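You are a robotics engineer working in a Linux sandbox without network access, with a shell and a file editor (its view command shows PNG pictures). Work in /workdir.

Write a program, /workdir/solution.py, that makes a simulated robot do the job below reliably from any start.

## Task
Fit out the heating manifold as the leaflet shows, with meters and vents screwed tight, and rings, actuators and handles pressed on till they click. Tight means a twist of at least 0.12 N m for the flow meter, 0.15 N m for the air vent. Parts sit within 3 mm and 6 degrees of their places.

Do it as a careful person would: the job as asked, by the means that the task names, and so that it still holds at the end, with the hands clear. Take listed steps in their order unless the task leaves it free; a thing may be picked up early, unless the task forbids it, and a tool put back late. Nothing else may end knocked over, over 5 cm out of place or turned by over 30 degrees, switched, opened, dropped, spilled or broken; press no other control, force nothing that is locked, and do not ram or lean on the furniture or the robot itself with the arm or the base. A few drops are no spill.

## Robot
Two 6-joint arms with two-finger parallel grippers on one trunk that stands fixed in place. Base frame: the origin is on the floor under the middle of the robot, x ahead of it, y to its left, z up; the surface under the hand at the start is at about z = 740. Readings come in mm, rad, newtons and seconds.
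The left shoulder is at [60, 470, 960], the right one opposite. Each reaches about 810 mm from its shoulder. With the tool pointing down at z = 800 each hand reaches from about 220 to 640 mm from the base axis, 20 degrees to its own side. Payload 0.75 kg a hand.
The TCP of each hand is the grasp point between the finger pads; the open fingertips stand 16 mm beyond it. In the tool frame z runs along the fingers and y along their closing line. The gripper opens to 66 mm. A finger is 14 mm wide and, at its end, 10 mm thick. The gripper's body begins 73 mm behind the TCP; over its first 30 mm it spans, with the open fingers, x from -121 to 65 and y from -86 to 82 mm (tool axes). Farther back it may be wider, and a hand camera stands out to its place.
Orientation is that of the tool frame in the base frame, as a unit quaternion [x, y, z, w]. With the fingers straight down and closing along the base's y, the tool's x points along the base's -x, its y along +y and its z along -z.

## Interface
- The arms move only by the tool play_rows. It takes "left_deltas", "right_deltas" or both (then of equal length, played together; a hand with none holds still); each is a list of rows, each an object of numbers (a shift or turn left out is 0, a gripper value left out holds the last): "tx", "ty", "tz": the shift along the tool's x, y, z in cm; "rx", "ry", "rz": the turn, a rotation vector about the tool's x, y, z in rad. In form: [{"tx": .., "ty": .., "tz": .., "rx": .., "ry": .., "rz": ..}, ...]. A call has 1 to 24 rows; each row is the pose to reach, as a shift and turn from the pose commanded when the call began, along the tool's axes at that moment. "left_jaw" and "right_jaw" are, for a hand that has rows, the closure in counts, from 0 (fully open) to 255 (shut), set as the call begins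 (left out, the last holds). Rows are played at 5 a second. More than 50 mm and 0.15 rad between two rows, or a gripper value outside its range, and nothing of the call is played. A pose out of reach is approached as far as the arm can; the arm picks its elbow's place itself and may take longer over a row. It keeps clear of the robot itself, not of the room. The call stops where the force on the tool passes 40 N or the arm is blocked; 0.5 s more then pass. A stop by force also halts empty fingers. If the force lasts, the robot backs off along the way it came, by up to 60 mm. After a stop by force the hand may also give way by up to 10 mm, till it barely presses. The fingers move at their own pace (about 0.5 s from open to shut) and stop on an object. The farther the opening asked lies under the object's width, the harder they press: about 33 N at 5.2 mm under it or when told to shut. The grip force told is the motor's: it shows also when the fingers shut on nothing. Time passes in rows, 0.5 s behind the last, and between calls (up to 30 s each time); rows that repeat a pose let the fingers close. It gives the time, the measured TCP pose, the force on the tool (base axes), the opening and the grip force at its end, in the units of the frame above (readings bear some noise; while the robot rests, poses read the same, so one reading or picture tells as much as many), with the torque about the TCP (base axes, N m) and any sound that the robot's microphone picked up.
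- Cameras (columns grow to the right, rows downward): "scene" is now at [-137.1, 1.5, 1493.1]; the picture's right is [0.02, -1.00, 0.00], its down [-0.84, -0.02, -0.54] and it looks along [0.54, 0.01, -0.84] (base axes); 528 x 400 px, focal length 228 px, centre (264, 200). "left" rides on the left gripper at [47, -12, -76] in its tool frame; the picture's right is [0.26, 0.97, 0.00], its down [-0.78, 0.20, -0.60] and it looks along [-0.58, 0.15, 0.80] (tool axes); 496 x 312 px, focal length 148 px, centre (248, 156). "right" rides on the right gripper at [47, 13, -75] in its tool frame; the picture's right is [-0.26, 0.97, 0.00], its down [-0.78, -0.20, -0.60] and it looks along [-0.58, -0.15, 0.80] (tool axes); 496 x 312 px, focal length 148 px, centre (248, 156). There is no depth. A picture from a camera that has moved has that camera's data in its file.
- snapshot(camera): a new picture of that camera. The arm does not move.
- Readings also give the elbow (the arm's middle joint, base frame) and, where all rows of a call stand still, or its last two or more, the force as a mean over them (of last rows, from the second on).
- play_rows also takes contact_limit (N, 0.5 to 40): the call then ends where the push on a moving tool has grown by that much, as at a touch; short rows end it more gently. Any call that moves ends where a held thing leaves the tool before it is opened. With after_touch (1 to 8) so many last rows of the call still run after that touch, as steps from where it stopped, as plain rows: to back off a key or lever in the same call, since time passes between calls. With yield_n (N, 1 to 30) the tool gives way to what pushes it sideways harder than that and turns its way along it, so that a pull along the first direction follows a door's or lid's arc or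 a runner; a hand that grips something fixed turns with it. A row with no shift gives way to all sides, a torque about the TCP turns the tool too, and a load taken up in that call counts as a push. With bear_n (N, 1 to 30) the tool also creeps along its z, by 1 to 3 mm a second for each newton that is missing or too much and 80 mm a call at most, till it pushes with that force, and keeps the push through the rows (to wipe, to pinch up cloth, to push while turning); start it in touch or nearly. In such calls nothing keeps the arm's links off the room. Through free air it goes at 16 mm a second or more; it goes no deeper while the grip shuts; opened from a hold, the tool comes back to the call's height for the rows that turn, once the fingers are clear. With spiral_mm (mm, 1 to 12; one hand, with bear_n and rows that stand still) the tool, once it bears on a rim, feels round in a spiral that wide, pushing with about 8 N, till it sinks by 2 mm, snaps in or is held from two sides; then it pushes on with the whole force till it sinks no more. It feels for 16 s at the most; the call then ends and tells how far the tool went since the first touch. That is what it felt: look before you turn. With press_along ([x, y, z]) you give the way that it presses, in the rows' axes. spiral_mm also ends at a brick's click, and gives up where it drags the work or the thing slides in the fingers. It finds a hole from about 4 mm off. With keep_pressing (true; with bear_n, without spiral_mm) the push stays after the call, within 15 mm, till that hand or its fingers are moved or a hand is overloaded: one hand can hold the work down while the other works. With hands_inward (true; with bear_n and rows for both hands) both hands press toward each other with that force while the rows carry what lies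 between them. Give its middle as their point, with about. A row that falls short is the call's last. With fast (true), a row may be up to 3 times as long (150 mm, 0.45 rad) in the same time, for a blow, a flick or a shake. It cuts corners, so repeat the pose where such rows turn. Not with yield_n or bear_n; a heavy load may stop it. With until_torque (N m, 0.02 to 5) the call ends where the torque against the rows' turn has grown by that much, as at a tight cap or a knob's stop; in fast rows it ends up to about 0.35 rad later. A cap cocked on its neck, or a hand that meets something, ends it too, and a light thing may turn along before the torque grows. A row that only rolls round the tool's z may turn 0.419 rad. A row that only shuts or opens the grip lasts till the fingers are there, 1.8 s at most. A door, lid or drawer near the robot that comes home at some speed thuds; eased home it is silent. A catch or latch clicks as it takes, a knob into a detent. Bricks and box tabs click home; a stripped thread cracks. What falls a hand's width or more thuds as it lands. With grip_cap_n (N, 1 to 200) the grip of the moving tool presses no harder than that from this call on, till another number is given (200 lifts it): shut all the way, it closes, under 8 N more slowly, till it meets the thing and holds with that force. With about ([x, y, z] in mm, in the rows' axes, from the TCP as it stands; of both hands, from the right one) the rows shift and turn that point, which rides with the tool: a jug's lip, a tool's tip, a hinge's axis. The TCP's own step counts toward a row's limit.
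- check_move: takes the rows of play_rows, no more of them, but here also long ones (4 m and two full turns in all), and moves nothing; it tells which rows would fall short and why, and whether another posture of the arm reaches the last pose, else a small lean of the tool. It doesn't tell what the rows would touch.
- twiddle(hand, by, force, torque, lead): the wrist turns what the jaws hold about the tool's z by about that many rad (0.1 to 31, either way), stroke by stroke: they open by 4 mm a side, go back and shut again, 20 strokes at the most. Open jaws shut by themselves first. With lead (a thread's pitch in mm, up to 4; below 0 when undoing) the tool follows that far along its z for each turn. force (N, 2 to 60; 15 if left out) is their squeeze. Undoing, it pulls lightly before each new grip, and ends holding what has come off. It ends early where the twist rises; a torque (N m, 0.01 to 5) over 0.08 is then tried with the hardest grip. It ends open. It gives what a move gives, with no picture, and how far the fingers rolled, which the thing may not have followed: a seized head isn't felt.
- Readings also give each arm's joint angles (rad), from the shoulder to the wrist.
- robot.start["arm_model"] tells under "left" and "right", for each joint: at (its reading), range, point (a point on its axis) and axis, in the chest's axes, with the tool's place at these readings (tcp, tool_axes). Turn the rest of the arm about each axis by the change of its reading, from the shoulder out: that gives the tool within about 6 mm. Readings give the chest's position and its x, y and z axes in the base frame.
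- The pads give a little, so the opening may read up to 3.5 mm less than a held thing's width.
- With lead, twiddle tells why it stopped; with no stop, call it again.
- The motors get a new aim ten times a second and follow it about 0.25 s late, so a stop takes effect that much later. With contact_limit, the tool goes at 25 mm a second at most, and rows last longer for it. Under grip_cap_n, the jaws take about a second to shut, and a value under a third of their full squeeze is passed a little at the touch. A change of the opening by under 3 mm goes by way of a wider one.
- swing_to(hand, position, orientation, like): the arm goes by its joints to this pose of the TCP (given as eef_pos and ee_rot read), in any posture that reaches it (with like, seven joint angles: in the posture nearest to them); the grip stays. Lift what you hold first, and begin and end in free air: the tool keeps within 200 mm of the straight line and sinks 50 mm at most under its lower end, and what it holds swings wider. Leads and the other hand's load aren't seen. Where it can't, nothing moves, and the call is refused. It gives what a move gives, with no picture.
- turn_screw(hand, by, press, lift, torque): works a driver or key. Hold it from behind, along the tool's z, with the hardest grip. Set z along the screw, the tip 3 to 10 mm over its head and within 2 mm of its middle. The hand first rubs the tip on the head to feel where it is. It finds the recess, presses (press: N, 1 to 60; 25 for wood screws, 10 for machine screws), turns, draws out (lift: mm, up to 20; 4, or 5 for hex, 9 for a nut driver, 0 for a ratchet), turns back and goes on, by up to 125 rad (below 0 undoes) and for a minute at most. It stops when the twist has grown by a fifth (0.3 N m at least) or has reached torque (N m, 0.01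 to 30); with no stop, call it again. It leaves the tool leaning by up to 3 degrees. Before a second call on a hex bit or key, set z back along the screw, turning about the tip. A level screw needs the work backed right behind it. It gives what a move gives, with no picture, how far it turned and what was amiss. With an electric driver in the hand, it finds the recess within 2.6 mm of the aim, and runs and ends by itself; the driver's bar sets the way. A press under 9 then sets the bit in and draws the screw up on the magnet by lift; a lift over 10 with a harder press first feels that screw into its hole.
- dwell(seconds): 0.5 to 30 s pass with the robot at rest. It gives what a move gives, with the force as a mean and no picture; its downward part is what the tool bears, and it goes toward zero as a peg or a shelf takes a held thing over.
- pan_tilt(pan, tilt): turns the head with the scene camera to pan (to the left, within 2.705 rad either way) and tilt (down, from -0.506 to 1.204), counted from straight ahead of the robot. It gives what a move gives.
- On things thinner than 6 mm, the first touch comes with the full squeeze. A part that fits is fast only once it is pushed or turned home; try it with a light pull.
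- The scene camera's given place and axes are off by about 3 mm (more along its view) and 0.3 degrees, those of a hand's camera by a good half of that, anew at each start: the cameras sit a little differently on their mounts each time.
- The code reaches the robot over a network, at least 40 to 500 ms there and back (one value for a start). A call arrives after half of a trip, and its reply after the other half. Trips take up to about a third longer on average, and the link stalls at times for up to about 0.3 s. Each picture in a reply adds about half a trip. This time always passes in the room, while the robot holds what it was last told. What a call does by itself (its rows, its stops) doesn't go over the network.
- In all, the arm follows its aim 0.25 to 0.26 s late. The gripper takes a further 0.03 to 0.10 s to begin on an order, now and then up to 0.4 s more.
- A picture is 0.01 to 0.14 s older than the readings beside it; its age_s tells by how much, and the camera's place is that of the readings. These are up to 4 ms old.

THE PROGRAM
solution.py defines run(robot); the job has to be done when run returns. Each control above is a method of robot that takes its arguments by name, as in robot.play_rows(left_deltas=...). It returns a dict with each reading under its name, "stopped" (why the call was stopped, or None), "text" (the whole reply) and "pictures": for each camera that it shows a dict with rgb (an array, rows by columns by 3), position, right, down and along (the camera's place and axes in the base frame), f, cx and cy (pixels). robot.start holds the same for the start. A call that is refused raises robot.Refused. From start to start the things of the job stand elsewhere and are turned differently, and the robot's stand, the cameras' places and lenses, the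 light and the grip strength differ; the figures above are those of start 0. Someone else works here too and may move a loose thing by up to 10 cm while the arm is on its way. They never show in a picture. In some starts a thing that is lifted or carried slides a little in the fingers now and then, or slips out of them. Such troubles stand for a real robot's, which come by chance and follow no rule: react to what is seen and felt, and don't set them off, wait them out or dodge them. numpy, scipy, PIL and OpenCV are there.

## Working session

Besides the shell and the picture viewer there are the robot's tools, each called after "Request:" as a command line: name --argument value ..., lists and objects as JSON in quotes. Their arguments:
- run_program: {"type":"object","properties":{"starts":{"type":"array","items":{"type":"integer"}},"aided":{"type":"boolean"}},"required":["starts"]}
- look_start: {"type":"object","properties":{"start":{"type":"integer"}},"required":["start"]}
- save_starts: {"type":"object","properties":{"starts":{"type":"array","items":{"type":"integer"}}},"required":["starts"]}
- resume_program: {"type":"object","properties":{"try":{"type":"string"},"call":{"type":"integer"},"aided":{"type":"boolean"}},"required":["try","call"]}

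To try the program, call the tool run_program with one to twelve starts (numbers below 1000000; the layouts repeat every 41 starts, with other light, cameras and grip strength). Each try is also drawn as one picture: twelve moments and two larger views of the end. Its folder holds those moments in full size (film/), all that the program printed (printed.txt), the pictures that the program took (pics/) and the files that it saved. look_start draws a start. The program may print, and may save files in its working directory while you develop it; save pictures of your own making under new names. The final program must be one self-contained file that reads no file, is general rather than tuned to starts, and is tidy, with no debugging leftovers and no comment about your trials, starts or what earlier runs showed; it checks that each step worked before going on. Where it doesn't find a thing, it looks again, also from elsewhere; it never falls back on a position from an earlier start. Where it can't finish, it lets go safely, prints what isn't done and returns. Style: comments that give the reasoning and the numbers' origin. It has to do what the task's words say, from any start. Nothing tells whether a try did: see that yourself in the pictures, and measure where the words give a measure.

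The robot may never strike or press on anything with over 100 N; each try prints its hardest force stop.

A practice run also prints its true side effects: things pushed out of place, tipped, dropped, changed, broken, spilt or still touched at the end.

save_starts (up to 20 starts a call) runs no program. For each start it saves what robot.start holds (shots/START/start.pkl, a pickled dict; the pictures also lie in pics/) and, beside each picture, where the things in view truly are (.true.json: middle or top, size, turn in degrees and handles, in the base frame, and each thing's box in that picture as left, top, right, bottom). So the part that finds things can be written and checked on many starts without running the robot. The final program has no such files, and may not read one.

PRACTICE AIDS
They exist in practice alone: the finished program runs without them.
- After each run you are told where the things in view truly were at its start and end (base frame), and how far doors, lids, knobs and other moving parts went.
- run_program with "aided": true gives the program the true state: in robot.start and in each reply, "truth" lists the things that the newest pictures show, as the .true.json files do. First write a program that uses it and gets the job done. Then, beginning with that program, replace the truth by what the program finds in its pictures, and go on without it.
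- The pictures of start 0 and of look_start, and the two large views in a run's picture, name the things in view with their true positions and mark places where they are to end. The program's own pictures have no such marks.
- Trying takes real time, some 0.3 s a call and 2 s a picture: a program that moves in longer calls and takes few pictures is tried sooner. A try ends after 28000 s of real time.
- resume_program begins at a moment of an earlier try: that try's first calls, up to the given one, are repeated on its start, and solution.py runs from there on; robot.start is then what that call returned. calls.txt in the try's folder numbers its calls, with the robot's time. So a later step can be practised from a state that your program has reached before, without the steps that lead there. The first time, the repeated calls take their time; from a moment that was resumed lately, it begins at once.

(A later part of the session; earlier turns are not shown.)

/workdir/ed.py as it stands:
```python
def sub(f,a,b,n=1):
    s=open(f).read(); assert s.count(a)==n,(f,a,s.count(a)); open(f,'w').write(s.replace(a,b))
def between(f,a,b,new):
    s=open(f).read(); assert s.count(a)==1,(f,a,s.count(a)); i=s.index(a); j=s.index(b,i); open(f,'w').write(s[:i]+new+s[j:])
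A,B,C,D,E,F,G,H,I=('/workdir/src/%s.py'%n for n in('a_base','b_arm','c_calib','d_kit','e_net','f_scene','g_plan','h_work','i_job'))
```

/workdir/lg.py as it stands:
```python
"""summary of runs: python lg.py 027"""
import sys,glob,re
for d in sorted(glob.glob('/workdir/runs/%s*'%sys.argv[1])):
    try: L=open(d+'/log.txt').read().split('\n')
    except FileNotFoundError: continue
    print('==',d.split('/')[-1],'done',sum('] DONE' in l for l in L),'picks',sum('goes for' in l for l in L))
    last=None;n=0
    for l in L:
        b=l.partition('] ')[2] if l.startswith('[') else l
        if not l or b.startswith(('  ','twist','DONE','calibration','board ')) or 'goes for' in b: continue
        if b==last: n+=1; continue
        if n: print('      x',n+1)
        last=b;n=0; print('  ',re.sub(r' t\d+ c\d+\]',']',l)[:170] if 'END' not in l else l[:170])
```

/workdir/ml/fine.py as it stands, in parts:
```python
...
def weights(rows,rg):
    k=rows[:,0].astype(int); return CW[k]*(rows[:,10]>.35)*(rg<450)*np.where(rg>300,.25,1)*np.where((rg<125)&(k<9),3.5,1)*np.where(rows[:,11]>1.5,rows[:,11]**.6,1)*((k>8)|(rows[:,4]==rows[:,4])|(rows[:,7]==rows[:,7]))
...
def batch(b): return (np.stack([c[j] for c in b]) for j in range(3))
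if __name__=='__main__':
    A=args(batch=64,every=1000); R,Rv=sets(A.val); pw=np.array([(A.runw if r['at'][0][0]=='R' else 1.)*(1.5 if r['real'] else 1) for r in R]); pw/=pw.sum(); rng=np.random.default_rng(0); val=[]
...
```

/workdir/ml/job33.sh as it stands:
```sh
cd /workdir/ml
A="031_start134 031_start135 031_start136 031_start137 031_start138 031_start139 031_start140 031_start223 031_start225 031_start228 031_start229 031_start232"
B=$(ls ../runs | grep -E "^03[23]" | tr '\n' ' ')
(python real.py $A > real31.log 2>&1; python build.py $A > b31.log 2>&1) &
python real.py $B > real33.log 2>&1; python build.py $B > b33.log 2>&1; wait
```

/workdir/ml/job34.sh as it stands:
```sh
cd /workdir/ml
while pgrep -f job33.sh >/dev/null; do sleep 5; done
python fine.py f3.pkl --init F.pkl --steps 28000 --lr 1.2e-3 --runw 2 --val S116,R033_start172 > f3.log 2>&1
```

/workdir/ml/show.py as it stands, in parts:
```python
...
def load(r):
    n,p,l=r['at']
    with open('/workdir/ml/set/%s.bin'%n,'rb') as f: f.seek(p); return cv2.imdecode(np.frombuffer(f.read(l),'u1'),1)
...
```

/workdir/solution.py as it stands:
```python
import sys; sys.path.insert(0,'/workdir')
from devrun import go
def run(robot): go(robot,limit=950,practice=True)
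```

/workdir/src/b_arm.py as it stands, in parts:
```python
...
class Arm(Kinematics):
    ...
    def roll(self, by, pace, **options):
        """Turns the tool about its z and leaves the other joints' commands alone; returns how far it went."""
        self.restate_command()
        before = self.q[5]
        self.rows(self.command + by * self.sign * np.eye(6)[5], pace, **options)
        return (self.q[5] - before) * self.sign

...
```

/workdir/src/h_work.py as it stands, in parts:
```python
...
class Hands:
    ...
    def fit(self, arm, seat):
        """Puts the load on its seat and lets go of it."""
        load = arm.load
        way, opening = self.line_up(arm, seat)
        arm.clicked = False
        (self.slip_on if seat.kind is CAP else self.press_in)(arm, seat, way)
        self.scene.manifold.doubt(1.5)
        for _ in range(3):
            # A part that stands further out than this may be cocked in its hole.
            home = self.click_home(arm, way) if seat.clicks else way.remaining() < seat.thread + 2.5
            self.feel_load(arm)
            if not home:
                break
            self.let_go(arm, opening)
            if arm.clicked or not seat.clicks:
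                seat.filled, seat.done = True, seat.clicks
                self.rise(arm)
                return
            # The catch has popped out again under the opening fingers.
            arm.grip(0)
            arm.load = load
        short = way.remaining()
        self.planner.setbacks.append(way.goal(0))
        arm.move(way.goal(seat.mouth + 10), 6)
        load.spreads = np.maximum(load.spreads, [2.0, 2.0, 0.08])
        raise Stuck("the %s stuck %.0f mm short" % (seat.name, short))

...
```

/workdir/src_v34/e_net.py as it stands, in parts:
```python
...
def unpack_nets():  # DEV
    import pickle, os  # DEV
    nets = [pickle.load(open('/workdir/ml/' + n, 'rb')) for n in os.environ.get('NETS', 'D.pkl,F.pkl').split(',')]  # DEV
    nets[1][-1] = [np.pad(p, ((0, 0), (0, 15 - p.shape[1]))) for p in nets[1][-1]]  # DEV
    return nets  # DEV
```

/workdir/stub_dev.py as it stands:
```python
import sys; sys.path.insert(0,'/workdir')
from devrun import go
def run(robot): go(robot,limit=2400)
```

```bash
cd /workdir; python - <<'E'
import pickle,numpy as np
for n in('D','F'):
    P=pickle.load(open('ml/%s.pkl'%n,'rb'))
    for l in P: print(n,[(p.shape,round(float(p.std()),3),round(float(np.abs(p).max()/p.std()),1)) for p in l])
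E
cat ml/net.py | head -50
```

```text
D [((48, 32), 0.118, 3.0), ((1, 32), 0.139, 1.6)]
D [((288, 32), 0.13, 6.9), ((1, 32), 0.258, 1.8), ((32, 32), 0.105, 2.7)]
D [((288, 32), 0.139, 6.7), ((1, 32), 0.335, 2.2), ((32, 32), 0.116, 2.8)]
D [((128, 64), 0.083, 3.3), ((1, 64), 0.157, 2.0)]
D [((576, 64), 0.117, 7.3), ((1, 64), 0.321, 2.5), ((64, 64), 0.088, 3.2)]
D [((576, 64), 0.123, 5.6), ((1, 64), 0.462, 3.3), ((64, 64), 0.105, 3.0)]
D [((576, 64), 0.127, 4.8), ((1, 64), 0.418, 1.9), ((64, 64), 0.109, 3.9)]
D [((576, 64), 0.119, 4.9), ((1, 64), 0.475, 3.5), ((64, 64), 0.089, 2.9)]
D [((64, 96), 0.075, 3.8), ((1, 96), 0.629, 2.0)]
D [((96, 192), 0.093, 3.8), ((1, 192), 0.569, 3.4), ((192, 96), 0.095, 4.2)]
D [((96, 153), 0.036, 8.1), ((1, 153), 1.615, 3.7)]
F [((48, 32), 0.106, 4.7), ((55, 32), 0.159, 5.7)]
F [((288, 48), 0.131, 9.8), ((55, 48), 0.485, 7.8), ((48, 32), 0.097, 3.5)]
F [((288, 48), 0.141, 6.6), ((55, 48), 0.556, 6.1), ((48, 32), 0.102, 3.9)]
F [((128, 56), 0.062, 4.0), ((55, 56), 0.205, 5.3)]
F [((504, 64), 0.118, 5.5), ((55, 64), 0.686, 5.1), ((64, 56), 0.094, 4.1)]
F [((504, 64), 0.127, 5.5), ((55, 64), 0.758, 5.1), ((64, 56), 0.082, 3.6)]
F [((224, 48), 0.062, 3.6), ((55, 48), 0.336, 3.7)]
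F [((432, 96), 0.118, 5.3), ((55, 96), 0.564, 4.9), ((96, 48), 0.086, 4.4)]
F [((768, 144), 0.089, 5.1), ((55, 144), 0.428, 4.9)]
F [((144, 192), 0.104, 5.6), ((55, 192), 0.549, 5.9), ((192, 144), 0.087, 4.9)]
F [((144, 192), 0.091, 5.8), ((55, 192), 0.568, 7.8), ((192, 144), 0.079, 9.4)]
F [((144, 14), 0.009, 12.6), ((55, 14), 0.289, 7.1)]
import numpy as np
from numpy.lib.stride_tricks import as_strided
F32=np.float32
# a net is a list of layers [first, bias, second]; second None: fold f x f cells and mix
def init(spec,ncond,rng):
    P=[]; c=3
    for f,w,h,n,k in spec:
        P.append([rng.normal(0,1/np.sqrt(c*f*f),(c*f*f,w)),np.zeros((ncond,w))]); c=w
        for _ in range(n): P.append([rng.normal(0,np.sqrt(1.5/(k*w)),(k*w,h)),np.zeros((ncond,h)),rng.normal(0,.4/np.sqrt(h),(h,w))])
    P[-1][0]*=0
    return [[p.astype(F32) for p in l] for l in P]
def s2d(x,f): n,h,w,c=x.shape; return x.reshape(n,h//f,f,w//f,f*c).transpose(0,1,3,2,4).reshape(n,h//f,w//f,f*f*c)
def d2s(x,f): n,h,w,c=x.shape; return x.reshape(n,h,w,f,c//f).transpose(0,1,3,2,4).reshape(n,h*f,w*f,c//f//f)
def cols(x):
    n,h,w,c=x.shape; p=np.zeros((n,h+2,w+2,c),F32); p[:,1:-1,1:-1]=x; s=p.strides
    return as_strided(p,(n,h,w,3,3*c),(s[0],s[1],s[2],s[1],4)).reshape(n*h*w,9*c)
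def forward(P,x,cond,keep=None):
    for l in P:
        n=len(x); f=int(round(np.sqrt(len(l[0])/x.shape[3])))
        if len(l)==2: x=s2d(x,f)
        m=cols(x) if len(l)==3 and f==3 else x.reshape(-1,x.shape[3]); a=(m@l[0]).reshape(*x.shape[:3],-1); a+=(cond@l[1])[:,None,None]
        if len(l)==3: np.maximum(a,0,out=a)
        if keep is not None: keep.append((x,a,f))
        x=a if len(l)==2 else x+(a.reshape(-1,a.shape[3])@l[2]).reshape(x.shape)
    return x
def backward(P,keep,cond,g,G):
    for i in range(len(P)-1,-1,-1):
        l=P[i]; x,a,f=keep.pop(); n=len(x); w=x.shape[3]; h=a.shape[3]; xf=x.reshape(-1,w); g=g.reshape(len(xf),-1)
        if len(l)==3: af=a.reshape(-1,h); G[i][2]+=af.T@g; d=g@l[2].T; d*=af>0
        else: d=g
        G[i][1]+=cond.T@(np.ones(len(d)//n,F32)@d.reshape(n,-1,h))
        if len(l)==3 and f==3:
            c=cols(d.reshape(a.shape)); G[i][0]+=(xf.T@c).reshape(w,9,h)[:,::-1].transpose(1,0,2).reshape(9*w,h); g+=c@l[0].reshape(9,w,h)[::-1].transpose(0,2,1).reshape(9*h,w)
        else:
            G[i][0]+=xf.T@d
            if len(l)==3: g+=d@l[0].T
            elif i: g=d2s((d@l[0].T).reshape(x.shape),f)
```

```bash
cd /workdir; cat > src/j_weights.py <<'E'
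from i_job import *  # DEV

# ---------------------------------------------------------------- the nets' weights

def with_quarter_turns(weights, depth):
    """Filters over depth channels, followed by their copies turned by one, two and three quarters.

    Except for the three colours, the channels come in four such groups, too.
    """
    side = round((len(weights) / depth) ** 0.5)
    cells = weights.reshape(side, side, depth, -1)
    return np.hstack([np.roll(np.rot90(cells, k), k * (depth // 4), 2).reshape(len(weights), -1) for k in range(4)])


def unpack_nets():
    """The layers of the finder and of the refiner. A matrix is stored as its shape, a step for each column, and counts of steps."""
    data, offset = zlib.decompress(base64.b85decode("".join(NET_WEIGHTS.split()))), 0

    def take(dtype, count):
        nonlocal offset
        values = np.frombuffer(data, dtype, count, offset)
        offset += values.nbytes
        return values

    def matrix():
        rows, columns = take("<u2", 2).tolist()
        return take("<f2", columns).astype(np.float32) * take("i1", rows * columns).reshape(rows, columns)

    finder, refiner = ([[matrix() for _ in range(count)] for count in layout] for layout in NET_LAYOUTS)
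    # The finder sees a thing alike however it is turned, so only a quarter of its filters is stored.
    depth = 3
    for layer in finder[:-1]:
        weights, biases, *back = layer
        layer[:] = with_quarter_turns(weights, depth), np.tile(biases, 4), *(with_quarter_turns(b, len(b)) for b in back)
        depth = layer[-1].shape[1]
    return finder, refiner


# How many matrices each layer has.
NET_LAYOUTS = LAYOUTS_HERE
NET_WEIGHTS = """
WEIGHTS_HERE
"""
E
cat > mk.py <<'E'
"""builds the one-file program: python mk.py [out] [k]"""
import sys,re,zlib,base64,pickle,glob,numpy as np
def pack(nets,k):
    blob=b''
    for n,P in enumerate(nets):
        for i,l in enumerate(P):
            for j,p in enumerate(l):
                if n==0 and i<len(P)-1: p=p[:,:p.shape[1]//4]
                fine=30 if i==0 else 20 if i==len(P)-1 else k*(1.5 if len(l)==2 or n==0 else 1)
                step=np.maximum(np.sqrt((p**2).mean(0))/fine,np.abs(p).max(0)/126).clip(1e-5).astype('<f2')
                if len(p)==1: step=np.maximum(np.abs(p[0])/100,1e-5).astype('<f2')
                blob+=np.array(p.shape,'<u2').tobytes()+step.tobytes()+np.round(p/step.astype('f4')).clip(-127,127).astype('i1').tobytes()
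    z=zlib.compressobj(9,zlib.DEFLATED,15,9,zlib.Z_HUFFMAN_ONLY); t=base64.b85encode(z.compress(blob)+z.flush()).decode()
    return '\n'.join(t[i:i+130] for i in range(0,len(t),130)),str(tuple(tuple(len(l) for l in P) for P in nets))
def build(k=8,names=('D.pkl','F.pkl')):
    nets=[pickle.load(open('/workdir/ml/'+n,'rb')) for n in names]; nets[1][-1]=[np.pad(p,((0,0),(0,15-p.shape[1]))) for p in nets[1][-1]]
    parts=[''.join(l for l in open(f) if '# DEV' not in l).strip('\n') for f in sorted(glob.glob('/workdir/src/[a-j]_*.py'))]
    text,lay=pack(nets,k); return ('\n\n\n'.join(parts)+'\n').replace('LAYOUTS_HERE',lay).replace('WEIGHTS_HERE',text)
if __name__=='__main__':
    s=build(float(sys.argv[2]) if len(sys.argv)>2 else 8); open(sys.argv[1] if len(sys.argv)>1 else '/workdir/final.py','w').write(s); print(len(s),'bytes',s.count('\n'),'lines')
E
python mk.py; python - <<'E'
import sys,pickle,numpy as np,time; sys.path.insert(0,'/workdir'); import final
t=time.time(); N=final.unpack_nets(); print(time.time()-t)
for P,n in zip(N,'DF'):
    Q=pickle.load(open('/workdir/ml/%s.pkl'%n,'rb')); print([round(float((p[:,:q.shape[1]]-q).std()/q.std()),3) for l,m in zip(P,Q) for p,q in zip(l,m)],{p.dtype for l in P for p in l})
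E
cat ml/b31.log ml/b33.log | wc -l
```

```text
577904 bytes 5827 lines
0.11131739616394043
[0.009, 0.0, 0.024, 0.0, 0.024, 0.024, 0.0, 0.025, 0.024, 0.0, 0.024, 0.0, 0.024, 0.024, 0.0, 0.024, 0.024, 0.0, 0.024, 0.024, 0.0, 0.024, 0.024, 0.0, 0.024, 0.0, 0.024, 0.014, 0.0] {dtype('float32')}
[0.01, 0.01, 0.036, 0.036, 0.036, 0.036, 0.036, 0.036, 0.024, 0.024, 0.036, 0.036, 0.036, 0.036, 0.036, 0.036, 0.024, 0.024, 0.036, 0.036, 0.036, 0.024, 0.024, 0.036, 0.036, 0.036, 0.036, 0.036, 0.036, 0.014, 0.013] {dtype('float32')}
8
```

```bash
cd /workdir; sleep 570; cat ml/b31.log ml/b33.log | wc -l
```

```text
21
```

```bash
cd /workdir; sleep 500; cat ml/b31.log ml/b33.log | wc -l; cat ml/f3.log
```

```text
26
35922 pictures
446225 weights
1000 131 fn 0.029 fp 0.046 |R 0.68 1.4% 2.4 1.2 |S 0.66 1.4% 2.6 1.6 |H 0.59 1.3% 2.5 1.2 |HR 0.72 1.4% 2.5 1.2 |M 0.59 1.7% |flip 16.6/1.0 9.4/0.9 5.8/0.5  VAL |R 0.76 1.7% 3.3 1.6 |S 0.73 2.0% 3.3 1.9 |H 0.74 1.7% 3.4 1.5 |HR 1.10 2.0% 3.7 2.5 |M 0.62 2.3% |flip 18.2/1.5 12.9/2.9 1.7/0.0
2000 266 fn 0.030 fp 0.040 |R 0.71 1.5% 2.7 1.3 |S 0.70 1.5% 2.8 1.7 |H 0.67 1.4% 2.9 1.3 |HR 0.74 1.4% 2.7 1.3 |M 0.64 1.8% |flip 12.5/1.1 4.6/0.8 4.3/0.5  VAL |R 0.80 1.7% 3.4 1.7 |S 0.82 1.8% 3.3 2.1 |H 0.78 1.9% 3.7 1.6 |HR 1.14 2.2% 3.7 2.0 |M 0.63 2.1% |flip 14.4/2.3 14.3/2.9 2.9/0.2
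```

```bash
cd /workdir/ml; cat > job35.sh <<'E'
cd /workdir/ml
while pgrep -f job34.sh >/dev/null; do sleep 5; done
python det.py d3.pkl --init D.pkl --steps 24000 --lr 1.2e-3 --runw 2 --val S116,R033_start172 > d3.log 2>&1
E
nohup bash job35.sh >/dev/null 2>&1 &
cd /workdir; python lg.py 031 | cut -c1-150 | head -150
```

```text
== 031_start134 done 8 picks 31
   [74 p32] looking for a actuator
   [174 p44] the flow meter isn't where it was
   [179 p46] there is no room for the hand
   [184 p48] the flow meter isn't where it was
   [336 p60] looking for a flow meter
      x 2
   [370 p68] no flow meter could be got at
   [387 p71] looking for a flow meter
      x 4
   [801 p126] the valve insert slipped out
   [804 p127] looking for a valve insert
   [944 p164] the valve insert isn't where it was
   [1009 p191] no valve insert could be got at
      x 15
   [2101 p586] the valve insert isn't where it was
   [2103 p587] row 1 steps farther than a row can; nothing moved
      x 6
   [2107 p589 t5124 c164] END real 2784 s; not done: ['valve insert on the blue bar at -50', 'actuator on the blue bar at 50']
== 031_start135 done 13 picks 26
   [192 p41] the flow meter on the red bar at 50 doesn't get tight
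   [950 p138] the air vent on the red bar at 100 doesn't sit in its place
   [957 p141] looking for a air vent
   [1154 p199] no air vent could be got at
      x 2
   [1266 p240] row 1 steps farther than a row can; nothing moved
      x 21
   [1300 p257 t2417 c98] END real 1582 s; not done: ['air vent on the blue bar at 100', 'thermometer on the red bar at -100']
== 031_start136 done 24 picks 37
   [1071 p147] the blue handle isn't where it was
   [1139 p156] there is no room for the hand
   [1343 p175] the inlet cap on the red bar at -187 stuck 11 mm short
   [1437 p193 t2723 c86] END real 1822 s; not done: []
== 031_start137 done 24 picks 46
   [92 p34] the fingers met something on their way to the flow meter
   [264 p48] the flow meter isn't where it was
   [807 p118] there is no room for the hand
      x 4
   [904 p135] looking for a actuator
   [1050 p191] no actuator could be got at
      x 2
   [1082 p200] there is no room for the hand
   [1098 p202] looking for a actuator
   [1272 p259] no actuator could be got at
      x 3
   [1383 p299] there is no room for the hand
   [1748 p340] looking for a red handle
   [1879 p355] the inlet cap on the red bar at -187 stuck 8 mm short
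   [1930 p357] the inlet cap on the red bar at -187 stuck 4 mm short
   [1934 p358] there is no room for the hand
   [2001 p368] the inlet cap on the red bar at -187 doesn't sit in its place
   [2012 p373] the inlet cap isn't where it was
   [2129 p393 t4090 c127] END real 2645 s; not done: []
== 031_start138 done 19 picks 66
   [116 p40] the flow meter on the red bar at 50 doesn't sit in its place
   [123 p43] looking for a flow meter
   [263 p62] the flow meter on the red bar at 0 doesn't sit in its place
   [270 p65] looking for a thermometer
   [288 p70] the fingers closed to 18 mm on the flow meter, not to 14
   [291 p71] looking for a flow meter
   [317 p76] looking for a thermometer
   [443 p87] looking for a flow meter
      x 2
   [475 p94] there is no room for the hand
      x 2
   [581 p107] the fingers missed the flow meter on the red bar at -50
   [708 p121] looking for a thermometer
      x 4
   [1331 p214] the thermometer isn't where it was
      x 3
   [1341 p219] looking for a thermometer
   [1348 p222] there is no room for the hand
      x 5
   [1443 p242] the thermometer lies otherwise than it seemed
   [1460 p246] there is no room for the hand
   [1474 p248] looking for a thermometer
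   [1491 p252] the thermometer isn't where it was
      x 2
   [1497 p255] looking for a thermometer
   [1590 p287] no thermometer could be got at
   [1625 p294] there is no room for the hand
   [1822 p316] the inlet cap on the red bar at -187 stuck 15 mm short
   [1862 p322] the inlet cap on the red bar at -187 doesn't sit in its place
   [2030 p341] the inlet cap on the blue bar at -187 doesn't sit in its place
   [2094 p348] the inlet cap on the blue bar at -187 stuck 14 mm short
   [2131 p350] the inlet cap on the blue bar at -187 stuck 15 mm short
   [2145 p353] the inlet cap isn't where it was
   [2151 p356] no inlet cap could be got at
   [2155 p358] there is no room for the hand
   [2160 p360] the inlet cap isn't where it was
   [2180 p367] no inlet cap could be got at
   [2182 p368] looking for a inlet cap
   [2189 p371] the inlet cap isn't where it was
   [2202 p377] no inlet cap could be got at
   [2206 p379] the inlet cap isn't where it was
   [2212 p382] no inlet cap could be got at
   [2217 p384] the inlet cap isn't where it was
   [2231 p389] no inlet cap could be got at
   [2235 p391] the inlet cap isn't where it was
   [2241 p394] no inlet cap could be got at
   [2245 p396] there is no room for the hand
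   [2250 p398] no inlet cap could be got at
      x 4
   [2265 p405 t4325 c163] END real 2815 s; not done: ['inlet cap on the blue bar at -187']
== 031_start139 done 11 picks 33
   [180 p46] the flow meter on the red bar at 0 doesn't sit in its place
   [473 p74] the lock ring isn't where it was
   [834 p127] there is no room for the hand
      x 2
   [863 p133] the actuator isn't where it was
      x 2
   [873 p137] looking for a actuator
   [897 p146] the actuator isn't where it was
   [1001 p181] no actuator could be got at
   [1003 p182] looking for a actuator
   [1128 p222] no actuator could be got at
   [1133 p224] the actuator isn't where it was
   [1135 p225] looking for a actuator
   [1157 p233] the actuator isn't where it was
   [1159 p234] looking for a actuator
   [1364 p303] no actuator could be got at
      x 2
   [1381 p309] the actuator isn't where it was
   [1383 p310] looking for a actuator
   [1432 p327] the actuator isn't where it was
   [1435 p328] looking for a actuator
   [1643 p395] no actuator could be got at
      x 2
   [1684 p405] there is no room for the hand
      x 2
   [1706 p411] the actuator isn't where it was
   [1709 p412] looking for a actuator
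   [1956 p492] no actuator could be got at
      x 2
   [2056 p524 t4978 c141] END real 2721 s; not done: ['actuator on the blue bar at -50', 'air vent on the red bar at 100']
== 031_start140 done 24 picks 34
   [1300 p167] looking for a inlet cap
   [1380 p183 t2465 c84] END real 1702 s; not done: []
== 031_start223 done 24 picks 40
   [278 p51] there is no room for the hand
      x 4
   [378 p71] the fingers missed the flow meter on the red bar at -50
   [1270 p179] there is no room for the hand
   [1365 p185] the inlet cap on the red bar at -187 stuck 3 mm short
   [1463 p205 t2811 c97] END real 1875 s; not done: []
== 031_start225 done 7 picks 33
   [464 p76] the valve insert isn't where it was
   [516 p85] there is no room for the hand
   [569 p92] the fingers met something on their way to the valve insert
      x 2
```

```bash
cd /workdir/ml; while pgrep -f job34.sh >/dev/null; do sleep 10; done; tail -n 3 f3.log | cut -c1-420
```

```text
Still running in the background as job /tmp/bash_jobs.1000/008287b7cdfb (pid 13369).
```

```bash
cd /workdir/ml; tail -n 2 f3.log | cut -c1-420
```

```text
10000 1478 fn 0.026 fp 0.041 |R 0.68 1.4% 2.5 1.3 |S 0.69 1.5% 2.7 1.6 |H 0.65 1.4% 2.7 1.3 |HR 0.71 1.4% 2.6 1.2 |M 0.62 1.8% |flip 9.5/0.5 2.4/0.5 2.9/0.3  VAL |R 0.77 1.8% 3.1 1.7 |S 0.80 1.9% 3.3 2.0 |H 0.68 1.6% 3.4 1.6 |HR 0.94 2.2% 3.7 2.0 |M 0.62 2.3% |flip 18.2/5.3 4.3/0.0 1.5/0.0
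11000 1614 fn 0.026 fp 0.038 |R 0.68 1.4% 2.5 1.2 |S 0.67 1.5% 2.7 1.7 |H 0.65 1.4% 2.7 1.3 |HR 0.71 1.4% 2.5 1.2 |M 0.63 1.8% |flip 8.8/0.5 2.5/0.6 3.3/0.4  VAL |R 0.75 1.7% 3.1 1.6 |S 0.76 2.0% 3.1 1.8 |H 0.68 1.9% 3.4 1.5 |HR 1.05 1.8% 2.8 3.2 |M 0.64 2.3% |flip 12.1/8.3 2.9/0.0 2.4/0.0
```

```bash
cd /workdir; python - <<'E'
from ed import *
sub(H,'''        load.spreads = np.maximum(load.spreads, [2.0, 2.0, 0.08])
''','''        # It may have slid in the fingers, or have been taken end for end.
        load.spreads, load.odds = np.maximum(load.spreads, [2.0, 2.0, 0.08]), min(load.odds, 2.5)
''')
E
sleep 560
```

```text
(no output)
```

```bash
cd /workdir/ml; while pgrep -f job34.sh >/dev/null; do sleep 5; done; tail -n 3 f3.log | cut -c1-420
```

```text
26000 3830 fn 0.016 fp 0.023 |R 0.54 1.2% 1.9 0.9 |S 0.55 1.3% 2.1 1.3 |H 0.51 1.2% 2.0 0.9 |HR 0.61 1.1% 1.9 0.9 |M 0.50 1.4% |flip 6.5/0.6 1.2/0.1 2.4/0.3  VAL |R 0.61 1.4% 2.4 1.2 |S 0.56 1.6% 2.3 1.5 |H 0.55 1.3% 2.6 1.2 |HR 0.97 1.5% 2.8 2.7 |M 0.51 1.9% |flip 9.8/1.5 4.3/0.0 0.7/0.0
27000 3975 fn 0.016 fp 0.023 |R 0.54 1.2% 1.9 0.9 |S 0.53 1.2% 2.0 1.3 |H 0.50 1.1% 2.1 0.9 |HR 0.61 1.1% 1.9 0.8 |M 0.50 1.5% |flip 4.9/0.5 2.0/0.2 1.8/0.3  VAL |R 0.59 1.3% 2.4 1.2 |S 0.57 1.6% 2.3 1.5 |H 0.53 1.3% 2.7 1.1 |HR 0.97 1.4% 2.6 2.6 |M 0.49 1.8% |flip 9.8/1.5 4.3/0.0 0.7/0.0
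28000 4121 fn 0.016 fp 0.018 |R 0.54 1.1% 1.8 0.9 |S 0.52 1.2% 2.0 1.2 |H 0.51 1.1% 2.0 0.9 |HR 0.58 1.0% 1.8 0.8 |M 0.50 1.4% |flip 5.6/0.1 1.7/0.0 2.4/0.3  VAL |R 0.59 1.3% 2.3 1.1 |S 0.56 1.6% 2.3 1.4 |H 0.51 1.4% 2.6 1.1 |HR 0.98 1.3% 2.5 2.6 |M 0.49 1.8% |flip 11.4/2.3 4.3/0.0 0.7/0.0
```

```bash
cd /workdir/ml; cp f3.pkl F.pkl; while pgrep -f job35.sh >/dev/null; do sleep 10; done; tail -n 2 d3.log | cut -c1-420; cp d3.pkl D.pkl
```

```text
Still running in the background as job /tmp/bash_jobs.1000/97b6f0c13a6e (pid 16715).
```

```bash
cd /workdir; cat /tmp/bash_jobs.1000/97b6f0c13a6e/stdout; cp stub_dev.py solution.py; cmp ml/D.pkl ml/d3.pkl; cmp ml/F.pkl ml/f3.pkl; python mk.py
```

```text
23000 1592 heat 0.952 fp 1.167 |R 4.4% 2.06 7.1 18.4 |S 4.2% 2.16 8.1 28.9 |M 7.3% 2.63 10.8 0.0  VAL heat 0.973 fp 1.236 |R 7.0% 2.20 7.4 22.9 |S 5.1% 2.07 7.6 29.2 |M 8.6% 2.58 9.1 0.0
24000 1693 heat 0.959 fp 1.170 |R 4.1% 2.05 7.1 18.5 |S 5.0% 2.27 8.2 28.3 |M 6.4% 2.54 10.8 0.0  VAL heat 0.959 fp 1.200 |R 7.0% 2.18 7.4 22.9 |S 5.1% 2.05 7.7 29.0 |M 7.6% 2.59 9.2 0.0
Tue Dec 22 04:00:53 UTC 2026
578229 bytes 5830 lines
```

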